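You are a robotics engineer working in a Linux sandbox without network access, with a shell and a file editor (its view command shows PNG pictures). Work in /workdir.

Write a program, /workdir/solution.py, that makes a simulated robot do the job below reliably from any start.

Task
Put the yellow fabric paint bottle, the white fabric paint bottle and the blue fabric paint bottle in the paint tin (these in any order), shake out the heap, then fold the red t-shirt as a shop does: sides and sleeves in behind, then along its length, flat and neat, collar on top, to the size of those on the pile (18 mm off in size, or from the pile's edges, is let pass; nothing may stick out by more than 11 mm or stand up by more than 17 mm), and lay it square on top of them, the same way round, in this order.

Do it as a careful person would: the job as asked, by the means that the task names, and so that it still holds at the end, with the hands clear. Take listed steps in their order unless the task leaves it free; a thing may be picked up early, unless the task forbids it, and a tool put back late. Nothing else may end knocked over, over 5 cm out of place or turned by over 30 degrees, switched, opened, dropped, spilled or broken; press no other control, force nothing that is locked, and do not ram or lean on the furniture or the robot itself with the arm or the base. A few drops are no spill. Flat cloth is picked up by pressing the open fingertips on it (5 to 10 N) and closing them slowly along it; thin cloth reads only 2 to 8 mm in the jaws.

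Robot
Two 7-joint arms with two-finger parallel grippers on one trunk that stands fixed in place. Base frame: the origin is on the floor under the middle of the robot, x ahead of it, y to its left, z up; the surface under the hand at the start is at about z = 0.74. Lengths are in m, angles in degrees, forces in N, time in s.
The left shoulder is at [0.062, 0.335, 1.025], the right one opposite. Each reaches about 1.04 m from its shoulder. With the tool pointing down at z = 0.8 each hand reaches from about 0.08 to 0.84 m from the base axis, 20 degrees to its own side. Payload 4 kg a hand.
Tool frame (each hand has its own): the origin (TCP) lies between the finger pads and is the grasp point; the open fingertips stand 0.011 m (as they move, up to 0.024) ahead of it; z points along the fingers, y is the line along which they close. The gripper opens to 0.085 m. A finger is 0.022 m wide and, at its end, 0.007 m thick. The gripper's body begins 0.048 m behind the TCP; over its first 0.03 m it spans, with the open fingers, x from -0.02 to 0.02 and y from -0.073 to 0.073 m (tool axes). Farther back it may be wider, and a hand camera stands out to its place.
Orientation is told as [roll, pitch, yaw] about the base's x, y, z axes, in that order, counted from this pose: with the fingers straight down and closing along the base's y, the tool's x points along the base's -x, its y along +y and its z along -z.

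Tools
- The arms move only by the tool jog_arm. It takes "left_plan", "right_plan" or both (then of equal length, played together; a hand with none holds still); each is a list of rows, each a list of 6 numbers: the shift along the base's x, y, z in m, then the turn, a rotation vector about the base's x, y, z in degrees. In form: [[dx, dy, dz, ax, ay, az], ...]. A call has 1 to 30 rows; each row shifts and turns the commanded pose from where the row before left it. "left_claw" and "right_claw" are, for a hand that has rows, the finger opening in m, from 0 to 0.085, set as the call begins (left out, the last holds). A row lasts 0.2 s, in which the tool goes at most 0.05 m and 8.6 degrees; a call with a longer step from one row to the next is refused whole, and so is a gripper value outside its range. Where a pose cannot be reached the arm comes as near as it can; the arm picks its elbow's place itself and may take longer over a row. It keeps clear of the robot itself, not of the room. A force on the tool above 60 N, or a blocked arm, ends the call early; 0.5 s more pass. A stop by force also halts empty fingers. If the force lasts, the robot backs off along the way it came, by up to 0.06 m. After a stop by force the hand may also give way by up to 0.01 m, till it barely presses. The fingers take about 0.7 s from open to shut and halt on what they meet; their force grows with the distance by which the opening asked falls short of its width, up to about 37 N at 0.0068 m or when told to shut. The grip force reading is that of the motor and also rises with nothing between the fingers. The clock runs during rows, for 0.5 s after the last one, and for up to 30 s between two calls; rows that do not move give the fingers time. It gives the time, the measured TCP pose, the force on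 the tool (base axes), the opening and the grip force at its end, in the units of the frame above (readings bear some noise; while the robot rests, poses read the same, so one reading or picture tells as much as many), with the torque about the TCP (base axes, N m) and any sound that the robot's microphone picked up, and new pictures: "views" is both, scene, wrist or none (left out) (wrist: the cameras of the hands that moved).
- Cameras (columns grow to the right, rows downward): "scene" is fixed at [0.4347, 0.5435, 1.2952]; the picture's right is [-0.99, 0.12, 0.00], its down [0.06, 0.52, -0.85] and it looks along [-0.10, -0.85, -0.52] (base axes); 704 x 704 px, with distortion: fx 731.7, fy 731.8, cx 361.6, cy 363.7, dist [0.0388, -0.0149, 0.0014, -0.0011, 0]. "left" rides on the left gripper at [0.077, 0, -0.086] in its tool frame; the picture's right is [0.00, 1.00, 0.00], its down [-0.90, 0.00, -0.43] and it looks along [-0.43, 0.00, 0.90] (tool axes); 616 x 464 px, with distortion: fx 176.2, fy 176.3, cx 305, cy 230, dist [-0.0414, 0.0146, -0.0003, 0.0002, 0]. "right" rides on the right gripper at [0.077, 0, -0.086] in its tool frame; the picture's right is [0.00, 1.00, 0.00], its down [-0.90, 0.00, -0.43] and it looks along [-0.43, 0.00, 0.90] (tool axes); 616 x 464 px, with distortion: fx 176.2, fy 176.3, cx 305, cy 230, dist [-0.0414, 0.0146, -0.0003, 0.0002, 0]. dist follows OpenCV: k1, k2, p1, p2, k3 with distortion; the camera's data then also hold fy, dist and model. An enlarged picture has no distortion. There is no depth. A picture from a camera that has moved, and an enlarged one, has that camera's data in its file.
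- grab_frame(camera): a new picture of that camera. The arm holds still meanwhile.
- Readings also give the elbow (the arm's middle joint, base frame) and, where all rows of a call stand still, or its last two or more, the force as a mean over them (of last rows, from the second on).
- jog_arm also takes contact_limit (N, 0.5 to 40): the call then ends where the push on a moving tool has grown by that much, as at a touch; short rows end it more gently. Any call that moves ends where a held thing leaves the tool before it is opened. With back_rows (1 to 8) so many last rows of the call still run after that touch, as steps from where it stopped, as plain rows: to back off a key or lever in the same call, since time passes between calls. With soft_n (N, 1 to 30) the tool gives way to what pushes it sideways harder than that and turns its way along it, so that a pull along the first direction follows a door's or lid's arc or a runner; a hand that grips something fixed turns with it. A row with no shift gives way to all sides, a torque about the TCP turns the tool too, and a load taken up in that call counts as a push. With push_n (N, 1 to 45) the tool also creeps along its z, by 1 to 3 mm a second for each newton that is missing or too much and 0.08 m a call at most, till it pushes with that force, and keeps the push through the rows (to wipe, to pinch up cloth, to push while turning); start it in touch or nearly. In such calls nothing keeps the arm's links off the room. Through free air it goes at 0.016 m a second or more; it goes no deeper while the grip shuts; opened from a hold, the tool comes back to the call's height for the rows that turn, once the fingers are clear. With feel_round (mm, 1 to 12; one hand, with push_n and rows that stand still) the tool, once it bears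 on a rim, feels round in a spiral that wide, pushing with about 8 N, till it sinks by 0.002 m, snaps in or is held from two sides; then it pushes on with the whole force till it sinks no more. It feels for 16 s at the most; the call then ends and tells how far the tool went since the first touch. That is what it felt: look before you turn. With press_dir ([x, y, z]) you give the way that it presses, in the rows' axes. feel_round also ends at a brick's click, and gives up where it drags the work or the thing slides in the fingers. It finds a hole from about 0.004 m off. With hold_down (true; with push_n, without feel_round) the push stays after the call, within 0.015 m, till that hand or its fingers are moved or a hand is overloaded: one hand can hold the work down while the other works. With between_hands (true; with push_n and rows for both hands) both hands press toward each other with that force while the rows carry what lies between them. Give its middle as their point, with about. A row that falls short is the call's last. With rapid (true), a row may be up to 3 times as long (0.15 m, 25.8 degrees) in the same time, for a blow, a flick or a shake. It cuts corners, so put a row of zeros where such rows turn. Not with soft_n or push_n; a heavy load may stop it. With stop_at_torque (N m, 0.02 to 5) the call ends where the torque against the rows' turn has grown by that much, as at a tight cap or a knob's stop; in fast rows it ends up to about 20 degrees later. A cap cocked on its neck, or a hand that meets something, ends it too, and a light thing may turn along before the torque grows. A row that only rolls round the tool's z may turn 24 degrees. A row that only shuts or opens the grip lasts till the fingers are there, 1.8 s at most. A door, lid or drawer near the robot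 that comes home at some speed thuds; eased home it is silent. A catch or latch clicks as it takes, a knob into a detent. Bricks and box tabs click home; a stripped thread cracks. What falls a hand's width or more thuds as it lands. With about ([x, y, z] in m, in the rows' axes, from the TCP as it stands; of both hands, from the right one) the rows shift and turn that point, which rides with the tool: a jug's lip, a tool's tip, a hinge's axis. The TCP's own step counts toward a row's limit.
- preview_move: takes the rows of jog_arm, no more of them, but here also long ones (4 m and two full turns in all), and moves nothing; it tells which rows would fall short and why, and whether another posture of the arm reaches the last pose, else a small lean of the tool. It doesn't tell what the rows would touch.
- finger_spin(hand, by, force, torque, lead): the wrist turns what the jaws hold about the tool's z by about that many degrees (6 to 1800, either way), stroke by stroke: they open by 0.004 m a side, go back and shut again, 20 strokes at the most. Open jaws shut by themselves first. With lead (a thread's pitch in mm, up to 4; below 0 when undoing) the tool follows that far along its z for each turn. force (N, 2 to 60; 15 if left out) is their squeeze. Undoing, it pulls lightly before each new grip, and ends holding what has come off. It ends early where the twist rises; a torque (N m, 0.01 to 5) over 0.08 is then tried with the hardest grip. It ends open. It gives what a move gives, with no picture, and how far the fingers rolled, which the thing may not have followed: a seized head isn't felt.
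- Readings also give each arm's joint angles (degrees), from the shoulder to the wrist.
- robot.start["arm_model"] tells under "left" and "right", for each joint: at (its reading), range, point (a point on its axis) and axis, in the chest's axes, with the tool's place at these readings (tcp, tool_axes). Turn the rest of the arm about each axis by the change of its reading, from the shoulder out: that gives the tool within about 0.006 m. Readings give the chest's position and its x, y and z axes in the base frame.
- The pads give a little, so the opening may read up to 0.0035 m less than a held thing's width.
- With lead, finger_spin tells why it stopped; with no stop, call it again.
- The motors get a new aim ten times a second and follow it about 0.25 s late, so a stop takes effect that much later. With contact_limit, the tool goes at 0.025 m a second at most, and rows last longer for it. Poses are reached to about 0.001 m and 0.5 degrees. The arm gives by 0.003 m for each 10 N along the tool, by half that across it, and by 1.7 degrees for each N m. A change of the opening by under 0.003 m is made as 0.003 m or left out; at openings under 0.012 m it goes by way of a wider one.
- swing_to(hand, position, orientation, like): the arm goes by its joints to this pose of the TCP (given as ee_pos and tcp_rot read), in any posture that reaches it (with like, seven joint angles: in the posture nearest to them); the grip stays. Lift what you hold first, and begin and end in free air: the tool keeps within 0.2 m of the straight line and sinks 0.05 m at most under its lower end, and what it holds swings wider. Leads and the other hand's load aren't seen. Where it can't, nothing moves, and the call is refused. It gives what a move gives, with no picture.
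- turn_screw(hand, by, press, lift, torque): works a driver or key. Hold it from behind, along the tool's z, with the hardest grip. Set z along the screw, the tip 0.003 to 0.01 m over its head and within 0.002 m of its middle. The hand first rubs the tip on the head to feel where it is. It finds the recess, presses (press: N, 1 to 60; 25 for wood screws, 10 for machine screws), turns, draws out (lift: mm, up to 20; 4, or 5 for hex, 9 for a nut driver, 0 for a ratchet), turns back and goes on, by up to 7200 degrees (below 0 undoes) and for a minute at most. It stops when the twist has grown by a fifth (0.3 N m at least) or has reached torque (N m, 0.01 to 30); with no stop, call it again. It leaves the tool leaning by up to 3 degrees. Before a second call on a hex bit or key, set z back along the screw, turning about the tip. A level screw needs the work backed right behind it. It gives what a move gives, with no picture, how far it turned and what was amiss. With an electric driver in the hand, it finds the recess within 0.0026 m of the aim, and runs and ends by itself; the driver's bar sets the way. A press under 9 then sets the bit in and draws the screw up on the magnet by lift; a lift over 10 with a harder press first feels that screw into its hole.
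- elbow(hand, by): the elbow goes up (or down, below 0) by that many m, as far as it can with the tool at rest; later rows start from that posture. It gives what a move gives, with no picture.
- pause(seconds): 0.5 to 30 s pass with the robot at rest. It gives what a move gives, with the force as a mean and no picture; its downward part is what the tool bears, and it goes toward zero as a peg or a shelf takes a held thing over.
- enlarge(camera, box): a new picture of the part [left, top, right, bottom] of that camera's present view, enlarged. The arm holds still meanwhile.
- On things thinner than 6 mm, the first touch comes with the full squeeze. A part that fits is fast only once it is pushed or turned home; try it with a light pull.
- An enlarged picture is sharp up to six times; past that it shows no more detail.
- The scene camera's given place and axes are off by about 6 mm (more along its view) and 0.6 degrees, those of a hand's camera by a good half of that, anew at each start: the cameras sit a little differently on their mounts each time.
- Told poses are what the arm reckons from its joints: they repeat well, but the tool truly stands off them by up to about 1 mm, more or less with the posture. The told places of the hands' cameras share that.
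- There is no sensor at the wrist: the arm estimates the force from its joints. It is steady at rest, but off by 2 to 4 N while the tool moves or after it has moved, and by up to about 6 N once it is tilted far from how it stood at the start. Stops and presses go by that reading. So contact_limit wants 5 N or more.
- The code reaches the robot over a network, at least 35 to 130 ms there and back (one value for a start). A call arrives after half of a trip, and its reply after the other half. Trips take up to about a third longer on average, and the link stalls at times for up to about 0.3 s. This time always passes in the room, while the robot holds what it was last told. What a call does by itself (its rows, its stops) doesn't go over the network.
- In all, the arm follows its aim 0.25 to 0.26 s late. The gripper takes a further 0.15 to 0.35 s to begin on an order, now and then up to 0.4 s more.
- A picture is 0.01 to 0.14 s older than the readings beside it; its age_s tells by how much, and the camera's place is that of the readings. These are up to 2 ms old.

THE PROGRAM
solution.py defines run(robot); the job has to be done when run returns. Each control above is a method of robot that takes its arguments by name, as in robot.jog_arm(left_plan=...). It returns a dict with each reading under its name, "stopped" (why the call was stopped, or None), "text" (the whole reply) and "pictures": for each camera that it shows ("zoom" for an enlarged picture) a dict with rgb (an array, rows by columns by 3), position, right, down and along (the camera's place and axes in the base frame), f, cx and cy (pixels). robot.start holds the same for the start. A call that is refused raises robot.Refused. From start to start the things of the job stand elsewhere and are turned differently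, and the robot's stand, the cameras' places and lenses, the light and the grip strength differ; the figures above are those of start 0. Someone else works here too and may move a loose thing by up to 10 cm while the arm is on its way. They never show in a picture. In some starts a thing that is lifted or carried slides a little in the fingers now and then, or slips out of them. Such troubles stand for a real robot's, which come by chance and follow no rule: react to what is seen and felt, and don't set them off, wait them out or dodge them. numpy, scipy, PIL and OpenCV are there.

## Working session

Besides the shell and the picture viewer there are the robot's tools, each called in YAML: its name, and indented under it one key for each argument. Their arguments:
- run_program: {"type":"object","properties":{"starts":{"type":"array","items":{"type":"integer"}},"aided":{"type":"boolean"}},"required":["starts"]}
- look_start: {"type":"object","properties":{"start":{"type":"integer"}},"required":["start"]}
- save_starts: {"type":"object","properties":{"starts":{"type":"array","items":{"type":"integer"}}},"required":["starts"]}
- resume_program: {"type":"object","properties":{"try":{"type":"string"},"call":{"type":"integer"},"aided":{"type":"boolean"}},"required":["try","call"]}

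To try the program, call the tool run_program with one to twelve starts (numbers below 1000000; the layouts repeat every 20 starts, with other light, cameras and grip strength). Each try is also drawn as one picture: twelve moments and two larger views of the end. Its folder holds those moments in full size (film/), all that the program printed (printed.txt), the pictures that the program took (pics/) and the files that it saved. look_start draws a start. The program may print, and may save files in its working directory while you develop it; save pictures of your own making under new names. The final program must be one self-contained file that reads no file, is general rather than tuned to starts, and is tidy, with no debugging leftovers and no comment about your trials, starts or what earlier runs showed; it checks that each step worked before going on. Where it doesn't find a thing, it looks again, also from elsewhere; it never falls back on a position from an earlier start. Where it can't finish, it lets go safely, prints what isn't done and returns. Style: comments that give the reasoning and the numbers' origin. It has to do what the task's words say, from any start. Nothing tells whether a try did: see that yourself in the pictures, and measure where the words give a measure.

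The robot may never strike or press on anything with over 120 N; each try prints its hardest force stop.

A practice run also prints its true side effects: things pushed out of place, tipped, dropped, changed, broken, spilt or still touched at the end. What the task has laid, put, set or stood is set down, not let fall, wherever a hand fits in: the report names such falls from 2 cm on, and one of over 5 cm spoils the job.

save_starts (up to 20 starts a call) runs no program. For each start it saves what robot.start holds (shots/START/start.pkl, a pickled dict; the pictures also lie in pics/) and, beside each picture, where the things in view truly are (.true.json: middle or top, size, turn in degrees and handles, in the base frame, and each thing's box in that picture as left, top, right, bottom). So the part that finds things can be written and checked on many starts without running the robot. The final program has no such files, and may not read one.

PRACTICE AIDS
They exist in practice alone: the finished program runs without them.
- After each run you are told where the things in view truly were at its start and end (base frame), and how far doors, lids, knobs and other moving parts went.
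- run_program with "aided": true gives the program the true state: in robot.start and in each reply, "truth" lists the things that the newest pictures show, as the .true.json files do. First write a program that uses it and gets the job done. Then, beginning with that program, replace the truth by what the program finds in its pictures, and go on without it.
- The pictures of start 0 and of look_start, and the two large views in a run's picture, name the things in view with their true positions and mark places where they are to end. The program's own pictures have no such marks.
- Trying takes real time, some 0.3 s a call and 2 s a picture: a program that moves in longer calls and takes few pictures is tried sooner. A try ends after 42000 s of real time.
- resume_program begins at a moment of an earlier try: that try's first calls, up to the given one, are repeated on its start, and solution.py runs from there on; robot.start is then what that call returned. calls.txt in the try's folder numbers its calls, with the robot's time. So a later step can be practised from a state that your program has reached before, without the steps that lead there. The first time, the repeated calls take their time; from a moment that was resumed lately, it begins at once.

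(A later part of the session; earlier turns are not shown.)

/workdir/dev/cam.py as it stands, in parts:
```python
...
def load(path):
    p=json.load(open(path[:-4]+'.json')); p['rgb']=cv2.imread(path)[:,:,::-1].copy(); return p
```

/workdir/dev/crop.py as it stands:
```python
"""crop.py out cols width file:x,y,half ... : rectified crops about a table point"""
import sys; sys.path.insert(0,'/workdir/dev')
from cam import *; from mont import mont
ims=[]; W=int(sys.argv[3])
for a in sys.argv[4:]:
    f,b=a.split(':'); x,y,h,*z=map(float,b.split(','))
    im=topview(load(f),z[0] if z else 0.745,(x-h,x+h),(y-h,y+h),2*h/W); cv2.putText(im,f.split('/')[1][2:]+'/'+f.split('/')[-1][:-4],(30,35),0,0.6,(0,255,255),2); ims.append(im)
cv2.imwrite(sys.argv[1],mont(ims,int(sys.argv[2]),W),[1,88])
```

View /workdir/v/a.jpg

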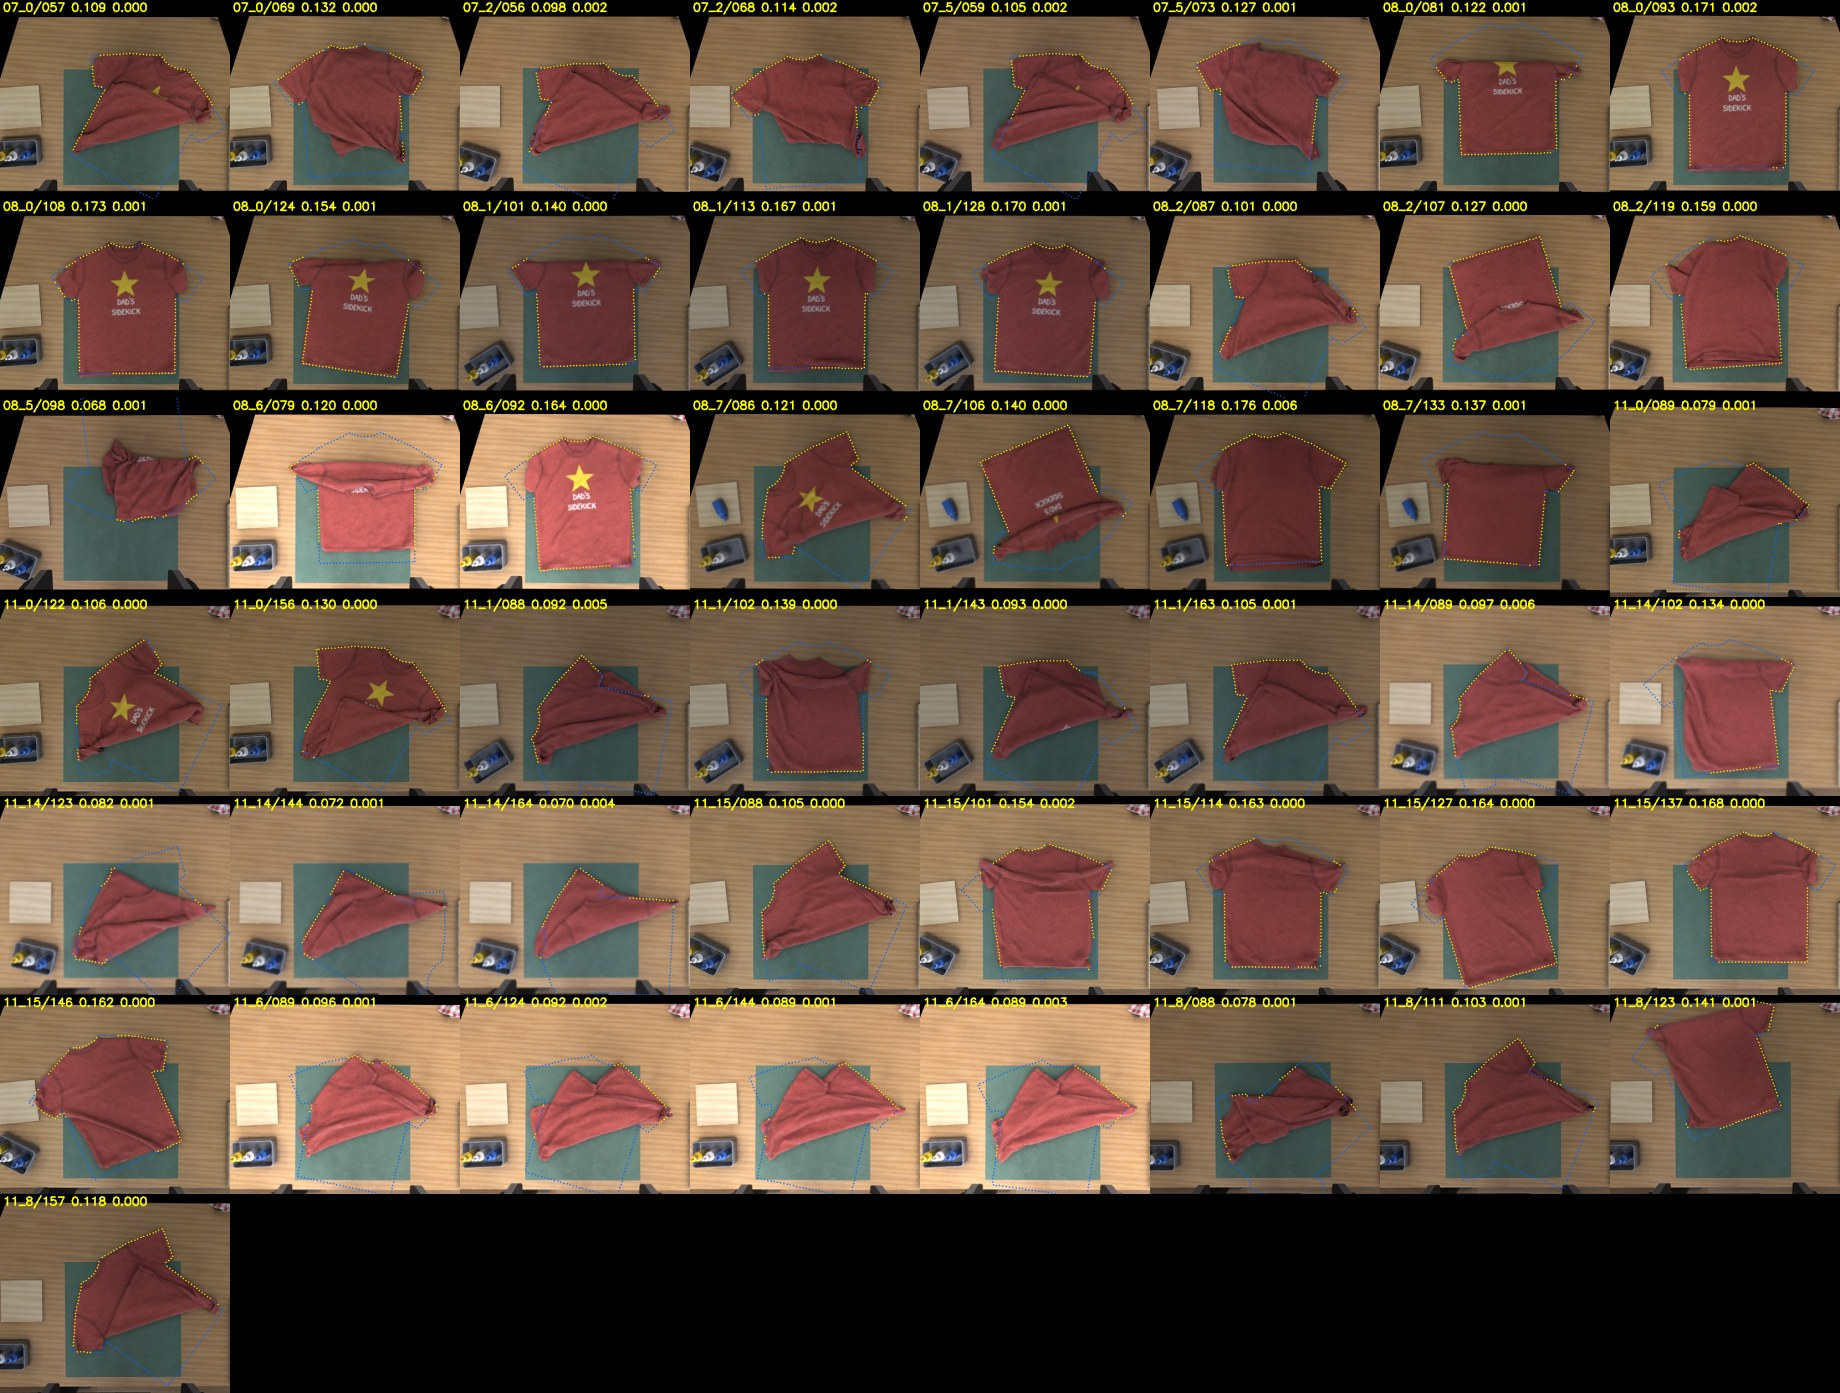

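```bash
cd /workdir; for d in 008_start0 008_start1 008_start2 008_start6 008_start7 009_start6 010_start7; do echo == $d; ls runs/$d/pics/*zoom.png | xargs -n1 basename | tr '\n' ' '; echo; grep -E "^[A-Za-z]" runs/$d/log.txt | cut -c1-170 | tail -12; done
```

```text
== 008_start0
036_zoom.png 046_zoom.png 057_zoom.png 067_zoom.png 081_zoom.png 093_zoom.png 094_zoom.png 096_zoom.png 108_zoom.png 109_zoom.png 111_zoom.png 124_zoom.png 125_zoom.png 127_zoom.png 137_zoom.png 147_zoom.png 148_zoom.png 157_zoom.png 158_zoom.png 
STATE area 0.122 fit 0.53 [ 0.374 -0.372] 0.6 hem 1.0/0.7 cuff 0.0/0.1 sh 0.0/0.0 neck 0.0/0.0 True [np.int64(737), np.int64(0)]
OP hem
STATE area 0.171 fit 0.58 [ 0.328 -0.369] 0.4 hem 0.5/0.6 cuff 0.0/0.0 sh 1.0/1.0 neck 1.0/1.0 True [np.int64(724), np.int64(970)]
OP cuffs
STATE area 0.173 fit 0.72 [ 0.3   -0.366] -0.4 hem 0.5/1.0 cuff 0.3/0.0 sh 1.0/0.9 neck 0.8/0.8 True [np.int64(815), np.int64(936)]
OP cuffs
STATE area 0.154 fit 0.56 [ 0.31 -0.34] -7.8 hem 1.0/1.0 cuff 0.6/0.0 sh 0.0/0.1 neck 0.0/0.0 True [np.int64(719), np.int64(810)]
SIDE area 0.117 fit 0.31 [ 0.302 -0.349] -7.6 hem 1.0/0.0 cuff 0.3/0.0 sh 0.0/0.0 neck 0.0/0.0 edges [[0.174, 0.174, 0.173, 0.243, 0.164], [-0.086, -0.091, -0.1, -0.098, 
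reset [-31.2, 24.0, -54.1, 62.1, 20.4, 97.5, -15.9] [-0.3, 16.6, -0.2, 63.5, 0.1, 94.8, 0.1]
SIDE area 0.083 fit 0.10 [ 0.299 -0.336] -5.6 hem 0.0/0.0 cuff 0.0/0.0 sh 0.0/0.0 neck 0.0/0.0 edges [[0.101, 0.096, 0.088, 0.079, 0.073], [-0.1, -0.102, -0.115, -0.118, 
STRIP [ 0.50643019 -0.37070567] -10.619651794433594 [0.43872957 0.20492886]
PACKET [ 0.61347449 -0.39031523] -10.573516845703125 [0.2303413  0.21671011]
== 008_start1
036_zoom.png 046_zoom.png 058_zoom.png 068_zoom.png 080_zoom.png 089_zoom.png 101_zoom.png 113_zoom.png 114_zoom.png 116_zoom.png 128_zoom.png 129_zoom.png 131_zoom.png 140_zoom.png 149_zoom.png 157_zoom.png 166_zoom.png 167_zoom.png 176_zoom.png 177_zoom.png 188_zoom.png 197_zoom.png 198_zoom.png 
OP cuffs
STATE area 0.170 fit 0.73 [ 0.298 -0.35 ] -3.7 hem 1.0/0.9 cuff 0.0/0.0 sh 1.0/0.6 neck 1.0/1.0 True [np.int64(837), np.int64(874)]
HALF area 0.135 fit 0.46 [ 0.302 -0.356] -4.1 hem 0.9/0.0 cuff 0.0/0.0 sh 1.0/0.1 neck 1.0/1.0 edges [[0.172, 0.174, 0.175, 0.243, 0.207], [-0.152, -0.132, -0.103, -0.094
reset [38.0, 23.2, 65.1, 64.8, -23.3, 99.1, 19.4] [0.1, 16.9, 0.6, 62.9, -0.3, 95.4, 0.4]
SIDE area 0.131 fit 0.40 [ 0.301 -0.361] -3.7 hem 0.7/0.0 cuff 0.1/0.0 sh 1.0/0.1 neck 1.0/1.0 edges [[0.172, 0.174, 0.174, 0.239, 0.209], [-0.087, -0.093, -0.099, -0.096
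HALF area 0.100 fit 0.23 [ 0.299 -0.373] -2.1 hem 0.1/0.0 cuff 0.0/0.0 sh 0.1/0.0 neck 1.0/1.0 edges [[0.145, 0.134, 0.123, 0.113, 0.112], [-0.073, -0.082, -0.093, -0.093
reset [-32.7, 24.5, -57.5, 62.3, 22.5, 97.9, -17.1] [-0.1, 16.7, 0.1, 63.2, 0.0, 95.0, 0.2]
SIDE area 0.094 fit 0.20 [ 0.3   -0.381] -1.1 hem 0.1/0.0 cuff 0.0/0.0 sh 0.1/0.1 neck 1.0/1.0 edges [[0.119, 0.123, 0.125, 0.115, 0.115], [-0.057, -0.073, -0.087, -0.091
STRIP [ 0.53440632 -0.36680265] -4.351081848144531 [0.48613834 0.21171414]
PACKET [ 0.65121264 -0.37804911] -9.1888427734375 [0.24594985 0.21171839]
pile [ 0.366 -0.347] 0.0 90.0
LAID [ 0.37756235 -0.34538598] -0.7742156982421875 [0.24481549 0.25389574]
== 008_start2
037_zoom.png 047_zoom.png 060_zoom.png 073_zoom.png 087_zoom.png 096_zoom.png 107_zoom.png 119_zoom.png 120_zoom.png 122_zoom.png 
STATE area 0.031 fit 0.16 [ 0.673 -0.628] 100.8 hem 0.0/0.0 cuff 0.8/0.0 sh 0.7/0.0 neck 0.0/0.0 False [np.int64(0), np.int64(0)]
OP heap [ 0.46723349 -0.33815092] [ 0.344 -0.34 ] 0.12324736429362512
tail [ 0.726 -0.342] [ 0.70905913 -0.35601542] 0.3254581938286409
tail [ 0.66  -0.254] [ 0.65543958 -0.27164623] 0.3774033056476842
tail [ 0.566 -0.164] [ 0.55716402 -0.18460317] 0.44651456692066693
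reset [30.7, 20.1, 50.1, 64.2, -17.0, 97.6, 13.8] [-0.3, 16.8, 0.0, 63.3, -0.2, 94.9, 0.5]
STATE area 0.101 fit 0.31 [ 0.257 -0.323] -20.7 hem 0.1/0.0 cuff 0.9/0.0 sh 1.0/0.0 neck 0.5/0.5 False [np.int64(0), np.int64(0)]
OP heap [ 0.55194832 -0.3777385 ] [ 0.486 -0.654] 0.28402393882756066
tail [ 0.702 -0.202] [ 0.6887551  -0.21907143] 0.43414642131301573
STATE area 0.127 fit 0.50 [ 0.749 -0.315] -162.7 hem 1.0/0.7 cuff 0.0/0.1 sh 0.0/0.0 neck 0.0/0.0 True [np.int64(313), np.int64(0)]
OP hem
STATE area 0.159 fit 0.64 [ 0.325 -0.354] 3.6 hem 0.9/1.0 cuff 0.0/0.0 sh 0.0/1.0 neck 0.8/0.8 False [np.int64(0), np.int64(0)]
== 008_start6
036_zoom.png 046_zoom.png 057_zoom.png 067_zoom.png 079_zoom.png 092_zoom.png 093_zoom.png 095_zoom.png 105_zoom.png 115_zoom.png 116_zoom.png 125_zoom.png 126_zoom.png 137_zoom.png 147_zoom.png 148_zoom.png 
OP heap [ 0.49533346 -0.69206842] [ 0.55  -0.544] 0.15783753220655666
tail [ 0.614 -0.468] [ 0.60174372 -0.48604523] 0.17427078465200016
STATE area 0.120 fit 0.43 [ 0.378 -0.409] 2.3 hem 0.8/0.7 cuff 0.0/0.0 sh 0.0/0.0 neck 0.0/0.0 True [np.int64(248), np.int64(0)]
OP hem
STATE area 0.164 fit 0.74 [ 0.317 -0.364] 2.7 hem 0.9/0.9 cuff 0.0/0.0 sh 0.9/1.0 neck 1.0/1.0 True [np.int64(820), np.int64(914)]
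SIDE area 0.129 fit 0.47 [ 0.308 -0.367] 2.2 hem 0.9/0.0 cuff 0.0/0.0 sh 0.9/0.1 neck 1.0/1.0 edges [[0.174, 0.172, 0.172, 0.209, 0.194], [-0.089, -0.092, -0.104, -0.106,
reset [-27.9, 22.1, -46.8, 62.2, 17.1, 96.9, -13.2] [-0.1, 16.6, 0.1, 63.4, -0.1, 94.8, 0.3]
SIDE area 0.099 fit 0.23 [ 0.306 -0.365] 3.3 hem 0.0/0.0 cuff 0.0/0.0 sh 0.1/0.2 neck 0.7/0.7 edges [[0.107, 0.108, 0.105, 0.109, 0.11], [-0.092, -0.095, -0.109, -0.112, 
STRIP [ 0.54  -0.345] 0.0 [0.484 0.23 ]
PACKET [ 0.64930856 -0.34261074] 0.6902788281440735 [0.25622237 0.22889905]
pile [ 0.364 -0.345] 0.0 90.0
LAID [ 0.348 -0.35 ] 0.0 [0.252 0.256]
== 008_start7
036_zoom.png 044_zoom.png 058_zoom.png 072_zoom.png 086_zoom.png 095_zoom.png 106_zoom.png 118_zoom.png 119_zoom.png 121_zoom.png 133_zoom.png 134_zoom.png 136_zoom.png 
tail [ 0.508 -0.398] [ 0.516      -0.41765661] 0.22665652060314298
tail [ 0.686 -0.24 ] [ 0.67742931 -0.26034447] 0.3945973435917373
tail [ 0.658 -0.146] [ 0.66227733 -0.167648  ] 0.47556111066284323
reset [32.6, 20.6, 54.0, 64.6, -18.5, 97.7, 15.4] [-0.2, 17.0, 0.0, 62.8, 0.0, 95.3, 0.1]
STATE area 0.121 fit 0.57 [ 0.385 -0.611] 55.8 hem 0.0/0.4 cuff 0.3/1.0 sh 1.0/1.0 neck 1.0/1.0 True [np.int64(749), np.int64(819)]
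OP right cuff
tail [ 0.806 -0.228] [ 0.7916792  -0.24373935] 0.45609874935028566
STATE area 0.140 fit 0.52 [ 0.766 -0.286] -157.3 hem 1.0/0.9 cuff 0.1/0.3 sh 0.0/0.0 neck 0.0/0.0 True [np.int64(811), np.int64(77)]
OP hem
STATE area 0.176 fit 0.65 [ 0.333 -0.356] 2.3 hem 0.6/0.5 cuff 0.0/1.0 sh 0.7/1.0 neck 1.0/1.0 False [np.int64(0), np.int64(0)]
OP cuffs
STATE area 0.137 fit 0.51 [ 0.333 -0.304] -6.4 hem 1.0/1.0 cuff 0.0/0.1 sh 0.0/0.0 neck 0.0/0.0 False [np.int64(0), np.int64(0)]
== 009_start6

== 010_start7
ls: cannot access 'runs/009_start6/pics/*zoom.png': No such file or directory
basename: missing operand
Try 'basename --help' for more information.
ls: cannot access 'runs/010_start7/pics/*zoom.png': No such file or directory
basename: missing operand
Try 'basename --help' for more information.
```

```bash
cd /workdir; R=runs/008_start; c=0.53,-0.36,0.29; python3 dev/crop.py v/a.jpg 4 450 ${R}0/pics/127_zoom.png:$c ${R}0/pics/137_zoom.png:$c ${R}0/pics/148_zoom.png:$c ${R}0/pics/158_zoom.png:0.62,-0.38,0.18 ${R}1/pics/140_zoom.png:$c ${R}1/pics/149_zoom.png:$c ${R}1/pics/167_zoom.png:$c ${R}1/pics/177_zoom.png:0.64,-0.38,0.18 ${R}6/pics/095_zoom.png:$c ${R}6/pics/105_zoom.png:$c ${R}6/pics/116_zoom.png:$c ${R}6/pics/126_zoom.png:0.64,-0.35,0.18; ls -la v/a.jpg
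```

```text
-rw-r--r-- 1 agent agent 404822 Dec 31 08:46 v/a.jpg
```

View /workdir/v/a.jpg

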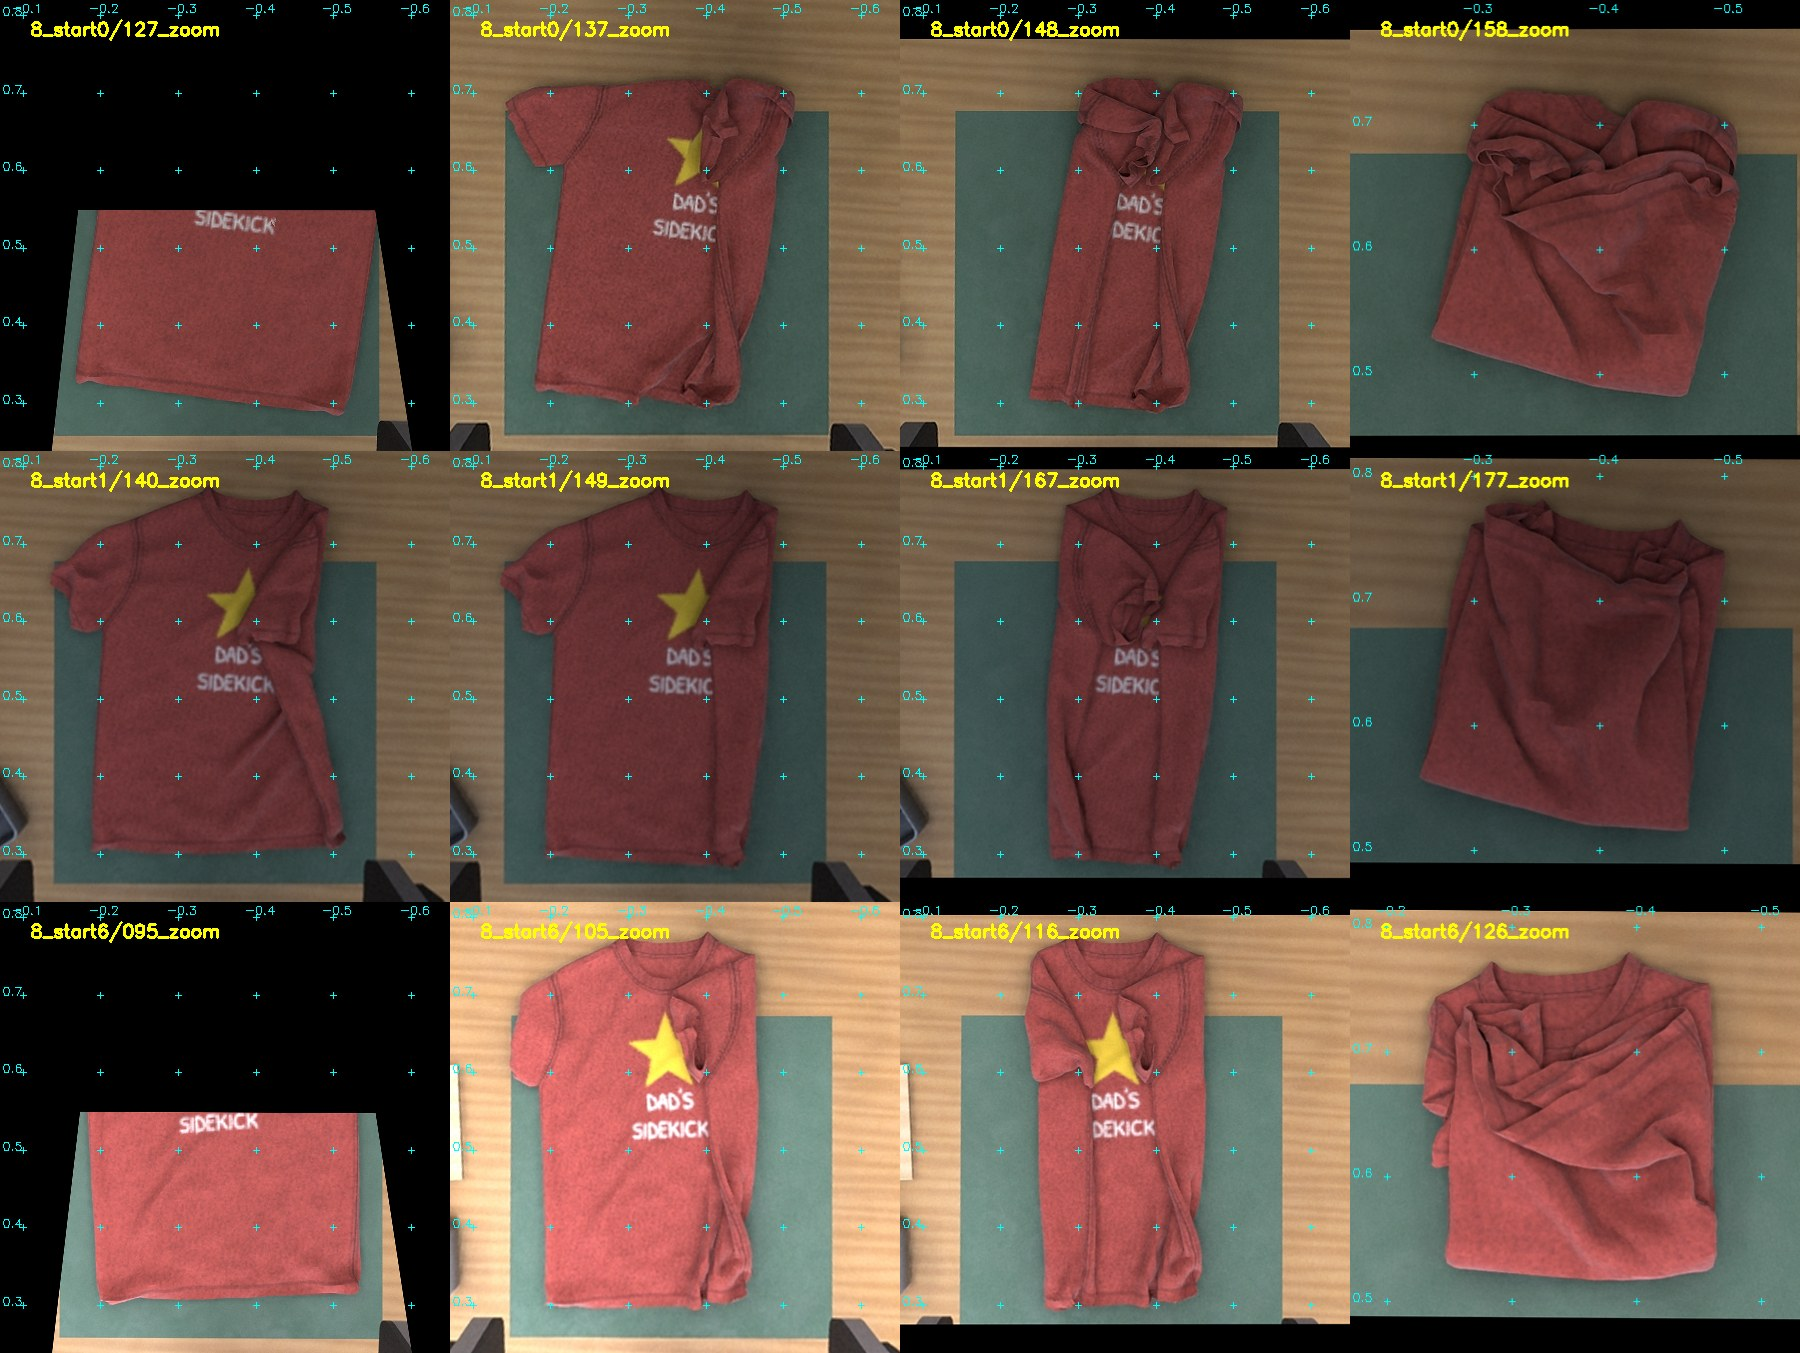

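```bash
cd /workdir; P=runs/011_start15/pics; python3 dev/crop.py v/a.jpg 3 520 $P/169_right.png:0.42,-0.35,0.25 $P/169_left.png:0.42,-0.35,0.25 $P/171_right.png:0.42,-0.35,0.25 $P/187_zoom.png:0.55,-0.3,0.35 $P/191_right.png:0.42,-0.65,0.3 $P/197_zoom.png:0.42,-0.65,0.3; grep -E "^1(6[5-9]|7[0-4]|8[0-9]|9[0-9]) " runs/011_start15/log.txt | cut -c1-250; python3 - <<'E'
import json,glob,numpy as np
for s in range(20):
    th={}
    for f in glob.glob(f'/workdir/shots/{s}/pics/*.true.json'):
        for t in json.load(open(f))['things']:
            if 'centre' in t and 'bottle' in t['name']: th[tuple(t['centre'][:2])]=1
    P=np.array(list(th)); 
    print(s,len(P),[round(float(np.linalg.norm(P[i]-P[j])),3) for i in range(len(P)) for j in range(i)],end='; ')
E
```

```text
165 jog_a t=343.6 real=5676 {'left_claw': 0.085, 'right_claw': 0.085}  | l [0.5, 0.199, 1.024] F[-1.0, -1.5, -1.2] w0.0853 | r [0.478, -0.33, 1.174] F[0.2, 0.6, 0.9] w0.0853
166 jog_a t=345.2 real=5680   | r [0.64, -0.24, 1.124] F[0.9, -0.2, 1.1] w0.0853
167 enlarge right
0 3 [0.09, 0.096, 0.092]; 1 3 [0.091, 0.096, 0.092]; 2 3 [0.09, 0.096, 0.092]; 3 3 [0.09, 0.096, 0.092]; 4 3 [0.09, 0.097, 0.092]; 5 3 [0.09, 0.097, 0.092]; 6 3 [0.089, 0.096, 0.092]; 7 3 [0.09, 0.096, 0.092]; 8 3 [0.09, 0.096, 0.092]; 9 3 [0.09, 0.096, 0.092]; 10 3 [0.09, 0.096, 0.092]; 11 3 [0.09, 0.096, 0.092]; 12 3 [0.09, 0.095, 0.092]; 13 3 [0.09, 0.096, 0.092]; 14 3 [0.09, 0.096, 0.092]; 15 3 [0.09, 0.096, 0.092]; 16 3 [0.09, 0.096, 0.091]; 17 3 [0.09, 0.096, 0.091]; 18 3 [0.09, 0.096, 0.092]; 19 3 [0.09, 0.096, 0.091]; 
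```

View /workdir/v/a.jpg

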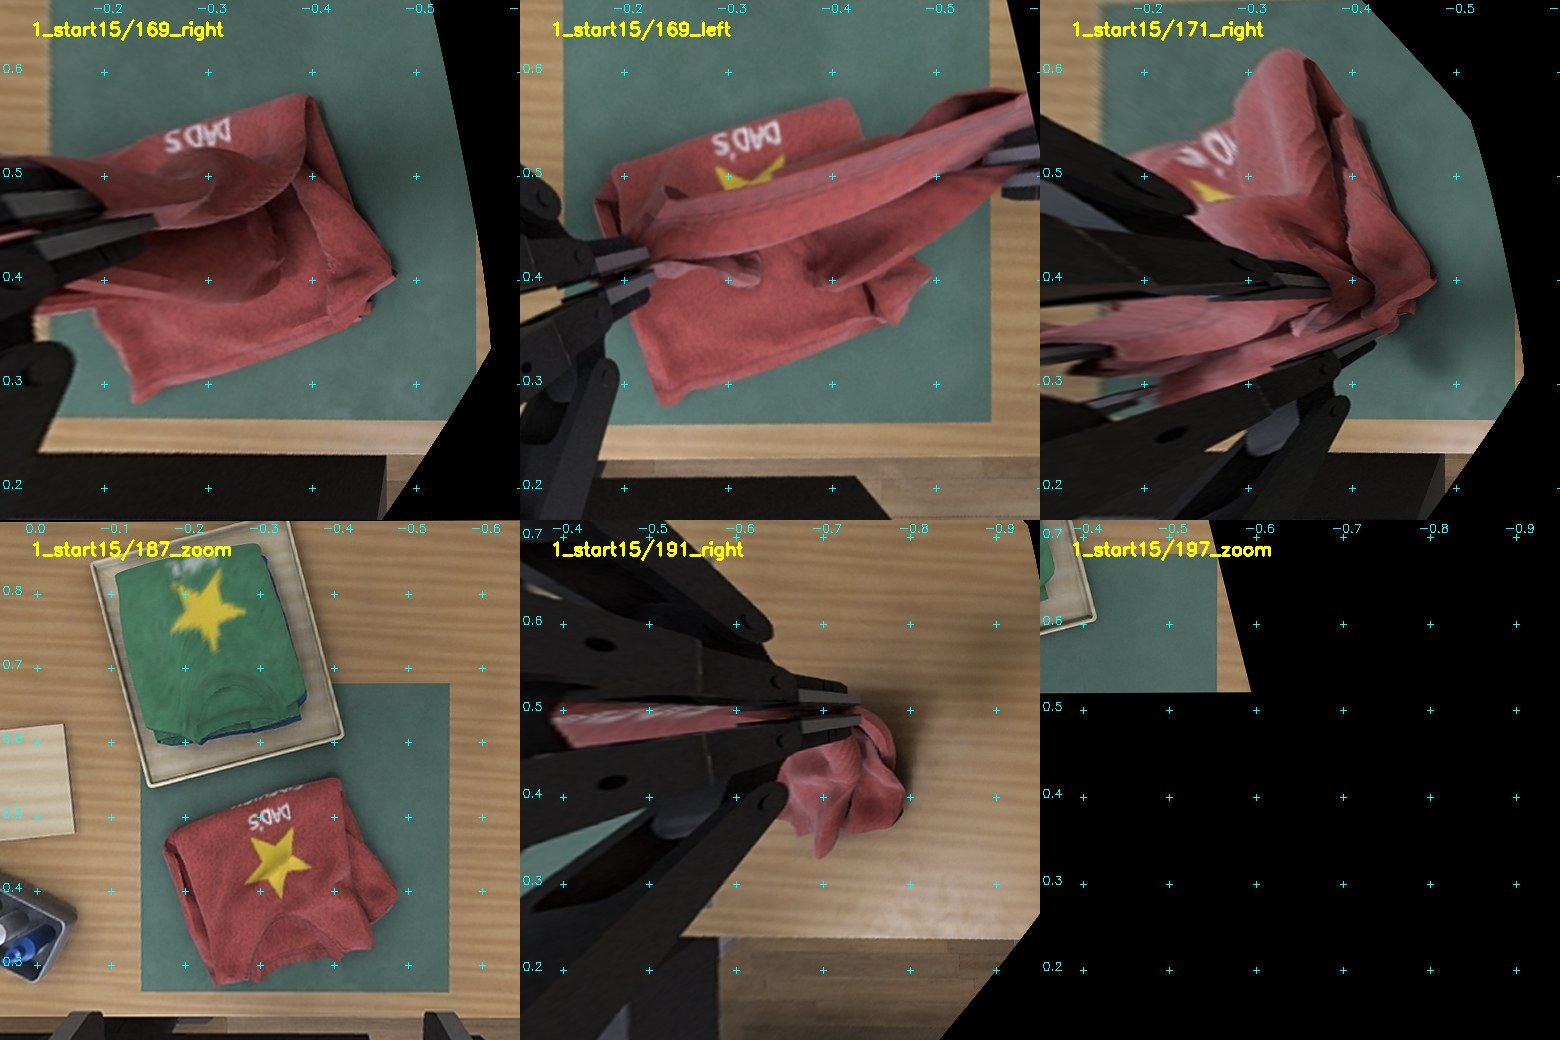

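```bash
cd /workdir; P=runs/011_start15/pics; python3 dev/crop.py v/a.jpg 3 620 $P/013_zoom.png:0.43,-0.70,0.17,0.782 $P/187_zoom.png:0.715,-0.24,0.17,0.782 $P/175_zoom.png:0.414,-0.33,0.17,0.76 runs/011_start0/pics/013_zoom.png:0.43,-0.70,0.17,0.782 runs/011_start6/pics/013_zoom.png:0.43,-0.70,0.17,0.782 runs/011_start8/pics/013_zoom.png:0.43,-0.70,0.17,0.782; python3 - <<'E'
import json,pickle
for t in json.load(open('/workdir/shots/0/pics/000_right.true.json'))['things']:
    if 'shirt' in t['name']: print(t)
s=pickle.load(open('/workdir/shots/0/start.pkl','rb')); print(s['arm_model']['right']['range'])
E
```

```text
{'name': 'red t-shirt', 'centre': [0.485, -0.362, 0.777], 'corners': [[0.378, -0.364, 0.743], [0.505, -0.461, 0.754], [0.582, -0.36, 0.806], [0.464, -0.238, 0.75]], 'top_z': 0.859, 'own_corners': [[0.497, -0.43, 0.742], [0.468, -0.385, 0.742], [0.475, -0.252, 0.741], [0.548, -0.376, 0.745]], 'lies_open': 0.16, 'neck': [0.492, -0.328, 0.798], 'box': [215, 140, 326, 255]}
[[-175.0, 175.0], [-126.0, 126.0], [-175.0, 175.0], [2.0, 145.0], [-175.0, 175.0], [-117.0, 117.0], [-175.0, 175.0]]Traceback (most recent call last):
  File "/workdir/dev/crop.py", line 7, in <module>
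    im=topview(load(f),z[0] if z else 0.745,(x-h,x+h),(y-h,y+h),2*h/W); cv2.putText(im,f.split('/')[1][2:]+'/'+f.split('/')[-1][:-4],(30,35),0,0.6,(0,255,255),2); ims.append(im)
               ~~~~^^^
  File "/workdir/dev/cam.py", line 29, in load
    p=json.load(open(path[:-4]+'.json')); p['rgb']=cv2.imread(path)[:,:,::-1].copy(); return p
                ~~~~^^^^^^^^^^^^^^^^^^^
FileNotFoundError: [Errno 2] No such file or directory: 'runs/011_start8/pics/013_zoom.json'
```

View /workdir/v/a.jpg

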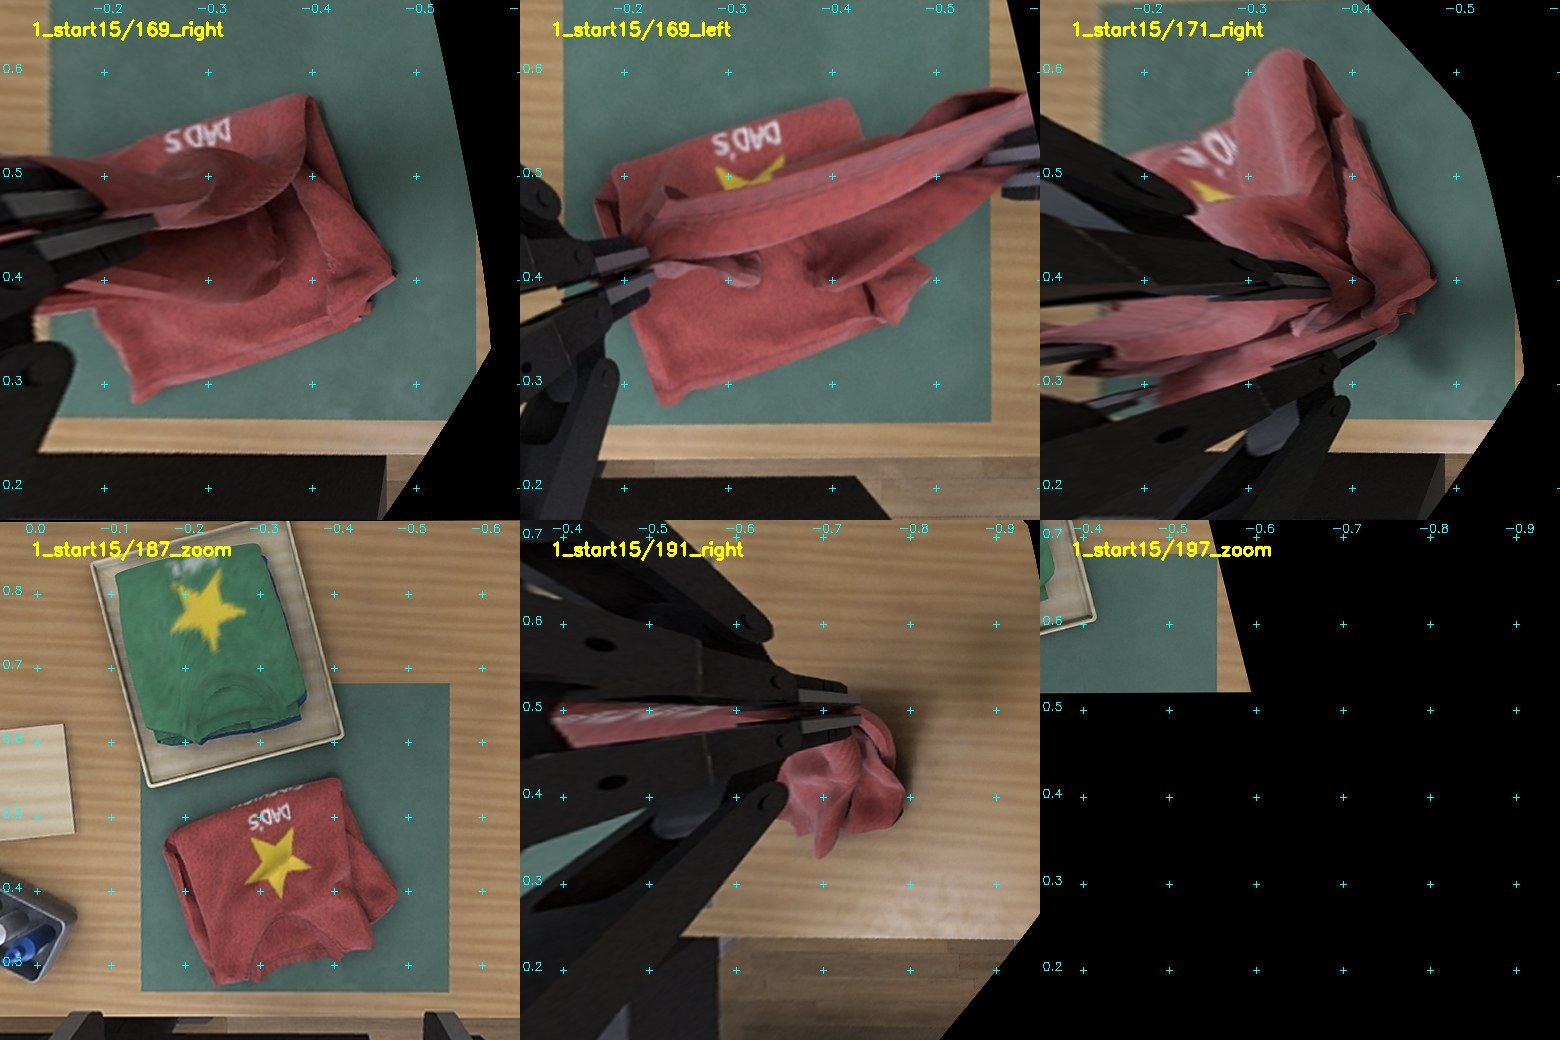

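```bash
cd /workdir; P=runs/011_start15/pics; python3 dev/crop.py v/b.jpg 3 600 $P/013_zoom.png:0.43,-0.70,0.17,0.782 $P/187_zoom.png:0.715,-0.24,0.17,0.782 $P/175_zoom.png:0.414,-0.33,0.17,0.76 && echo ok; grep -h "folded green" -r shots/*/pics/*.true.json -l | head -1 | xargs python3 -c "
import json,sys
for t in json.load(open(sys.argv[1]))['things']:
    if 'fold' in t['name'] or 'tray' in t['name']: print(t)"
```

```text
ok
{'name': 'folded green t-shirt', 'centre': [0.44, -0.696, 0.777], 'size': [0.215, 0.244, 0.021], 'yaw': -69.0, 'tilt': 0, 'foot_top_z': [0.767, 0.787]}
{'name': 'folded blue t-shirt', 'centre': [0.446, -0.69, 0.756], 'size': [0.215, 0.244, 0.021], 'yaw': -70.0, 'tilt': 0, 'foot_top_z': [0.744, 0.768]}
{'name': 'shirt tray', 'centre': [0.443, -0.695, 0.747], 'size': [0.27, 0.31, 0.015], 'yaw': -70.0, 'tilt': 0, 'foot_top_z': [0.74, 0.755]}
```

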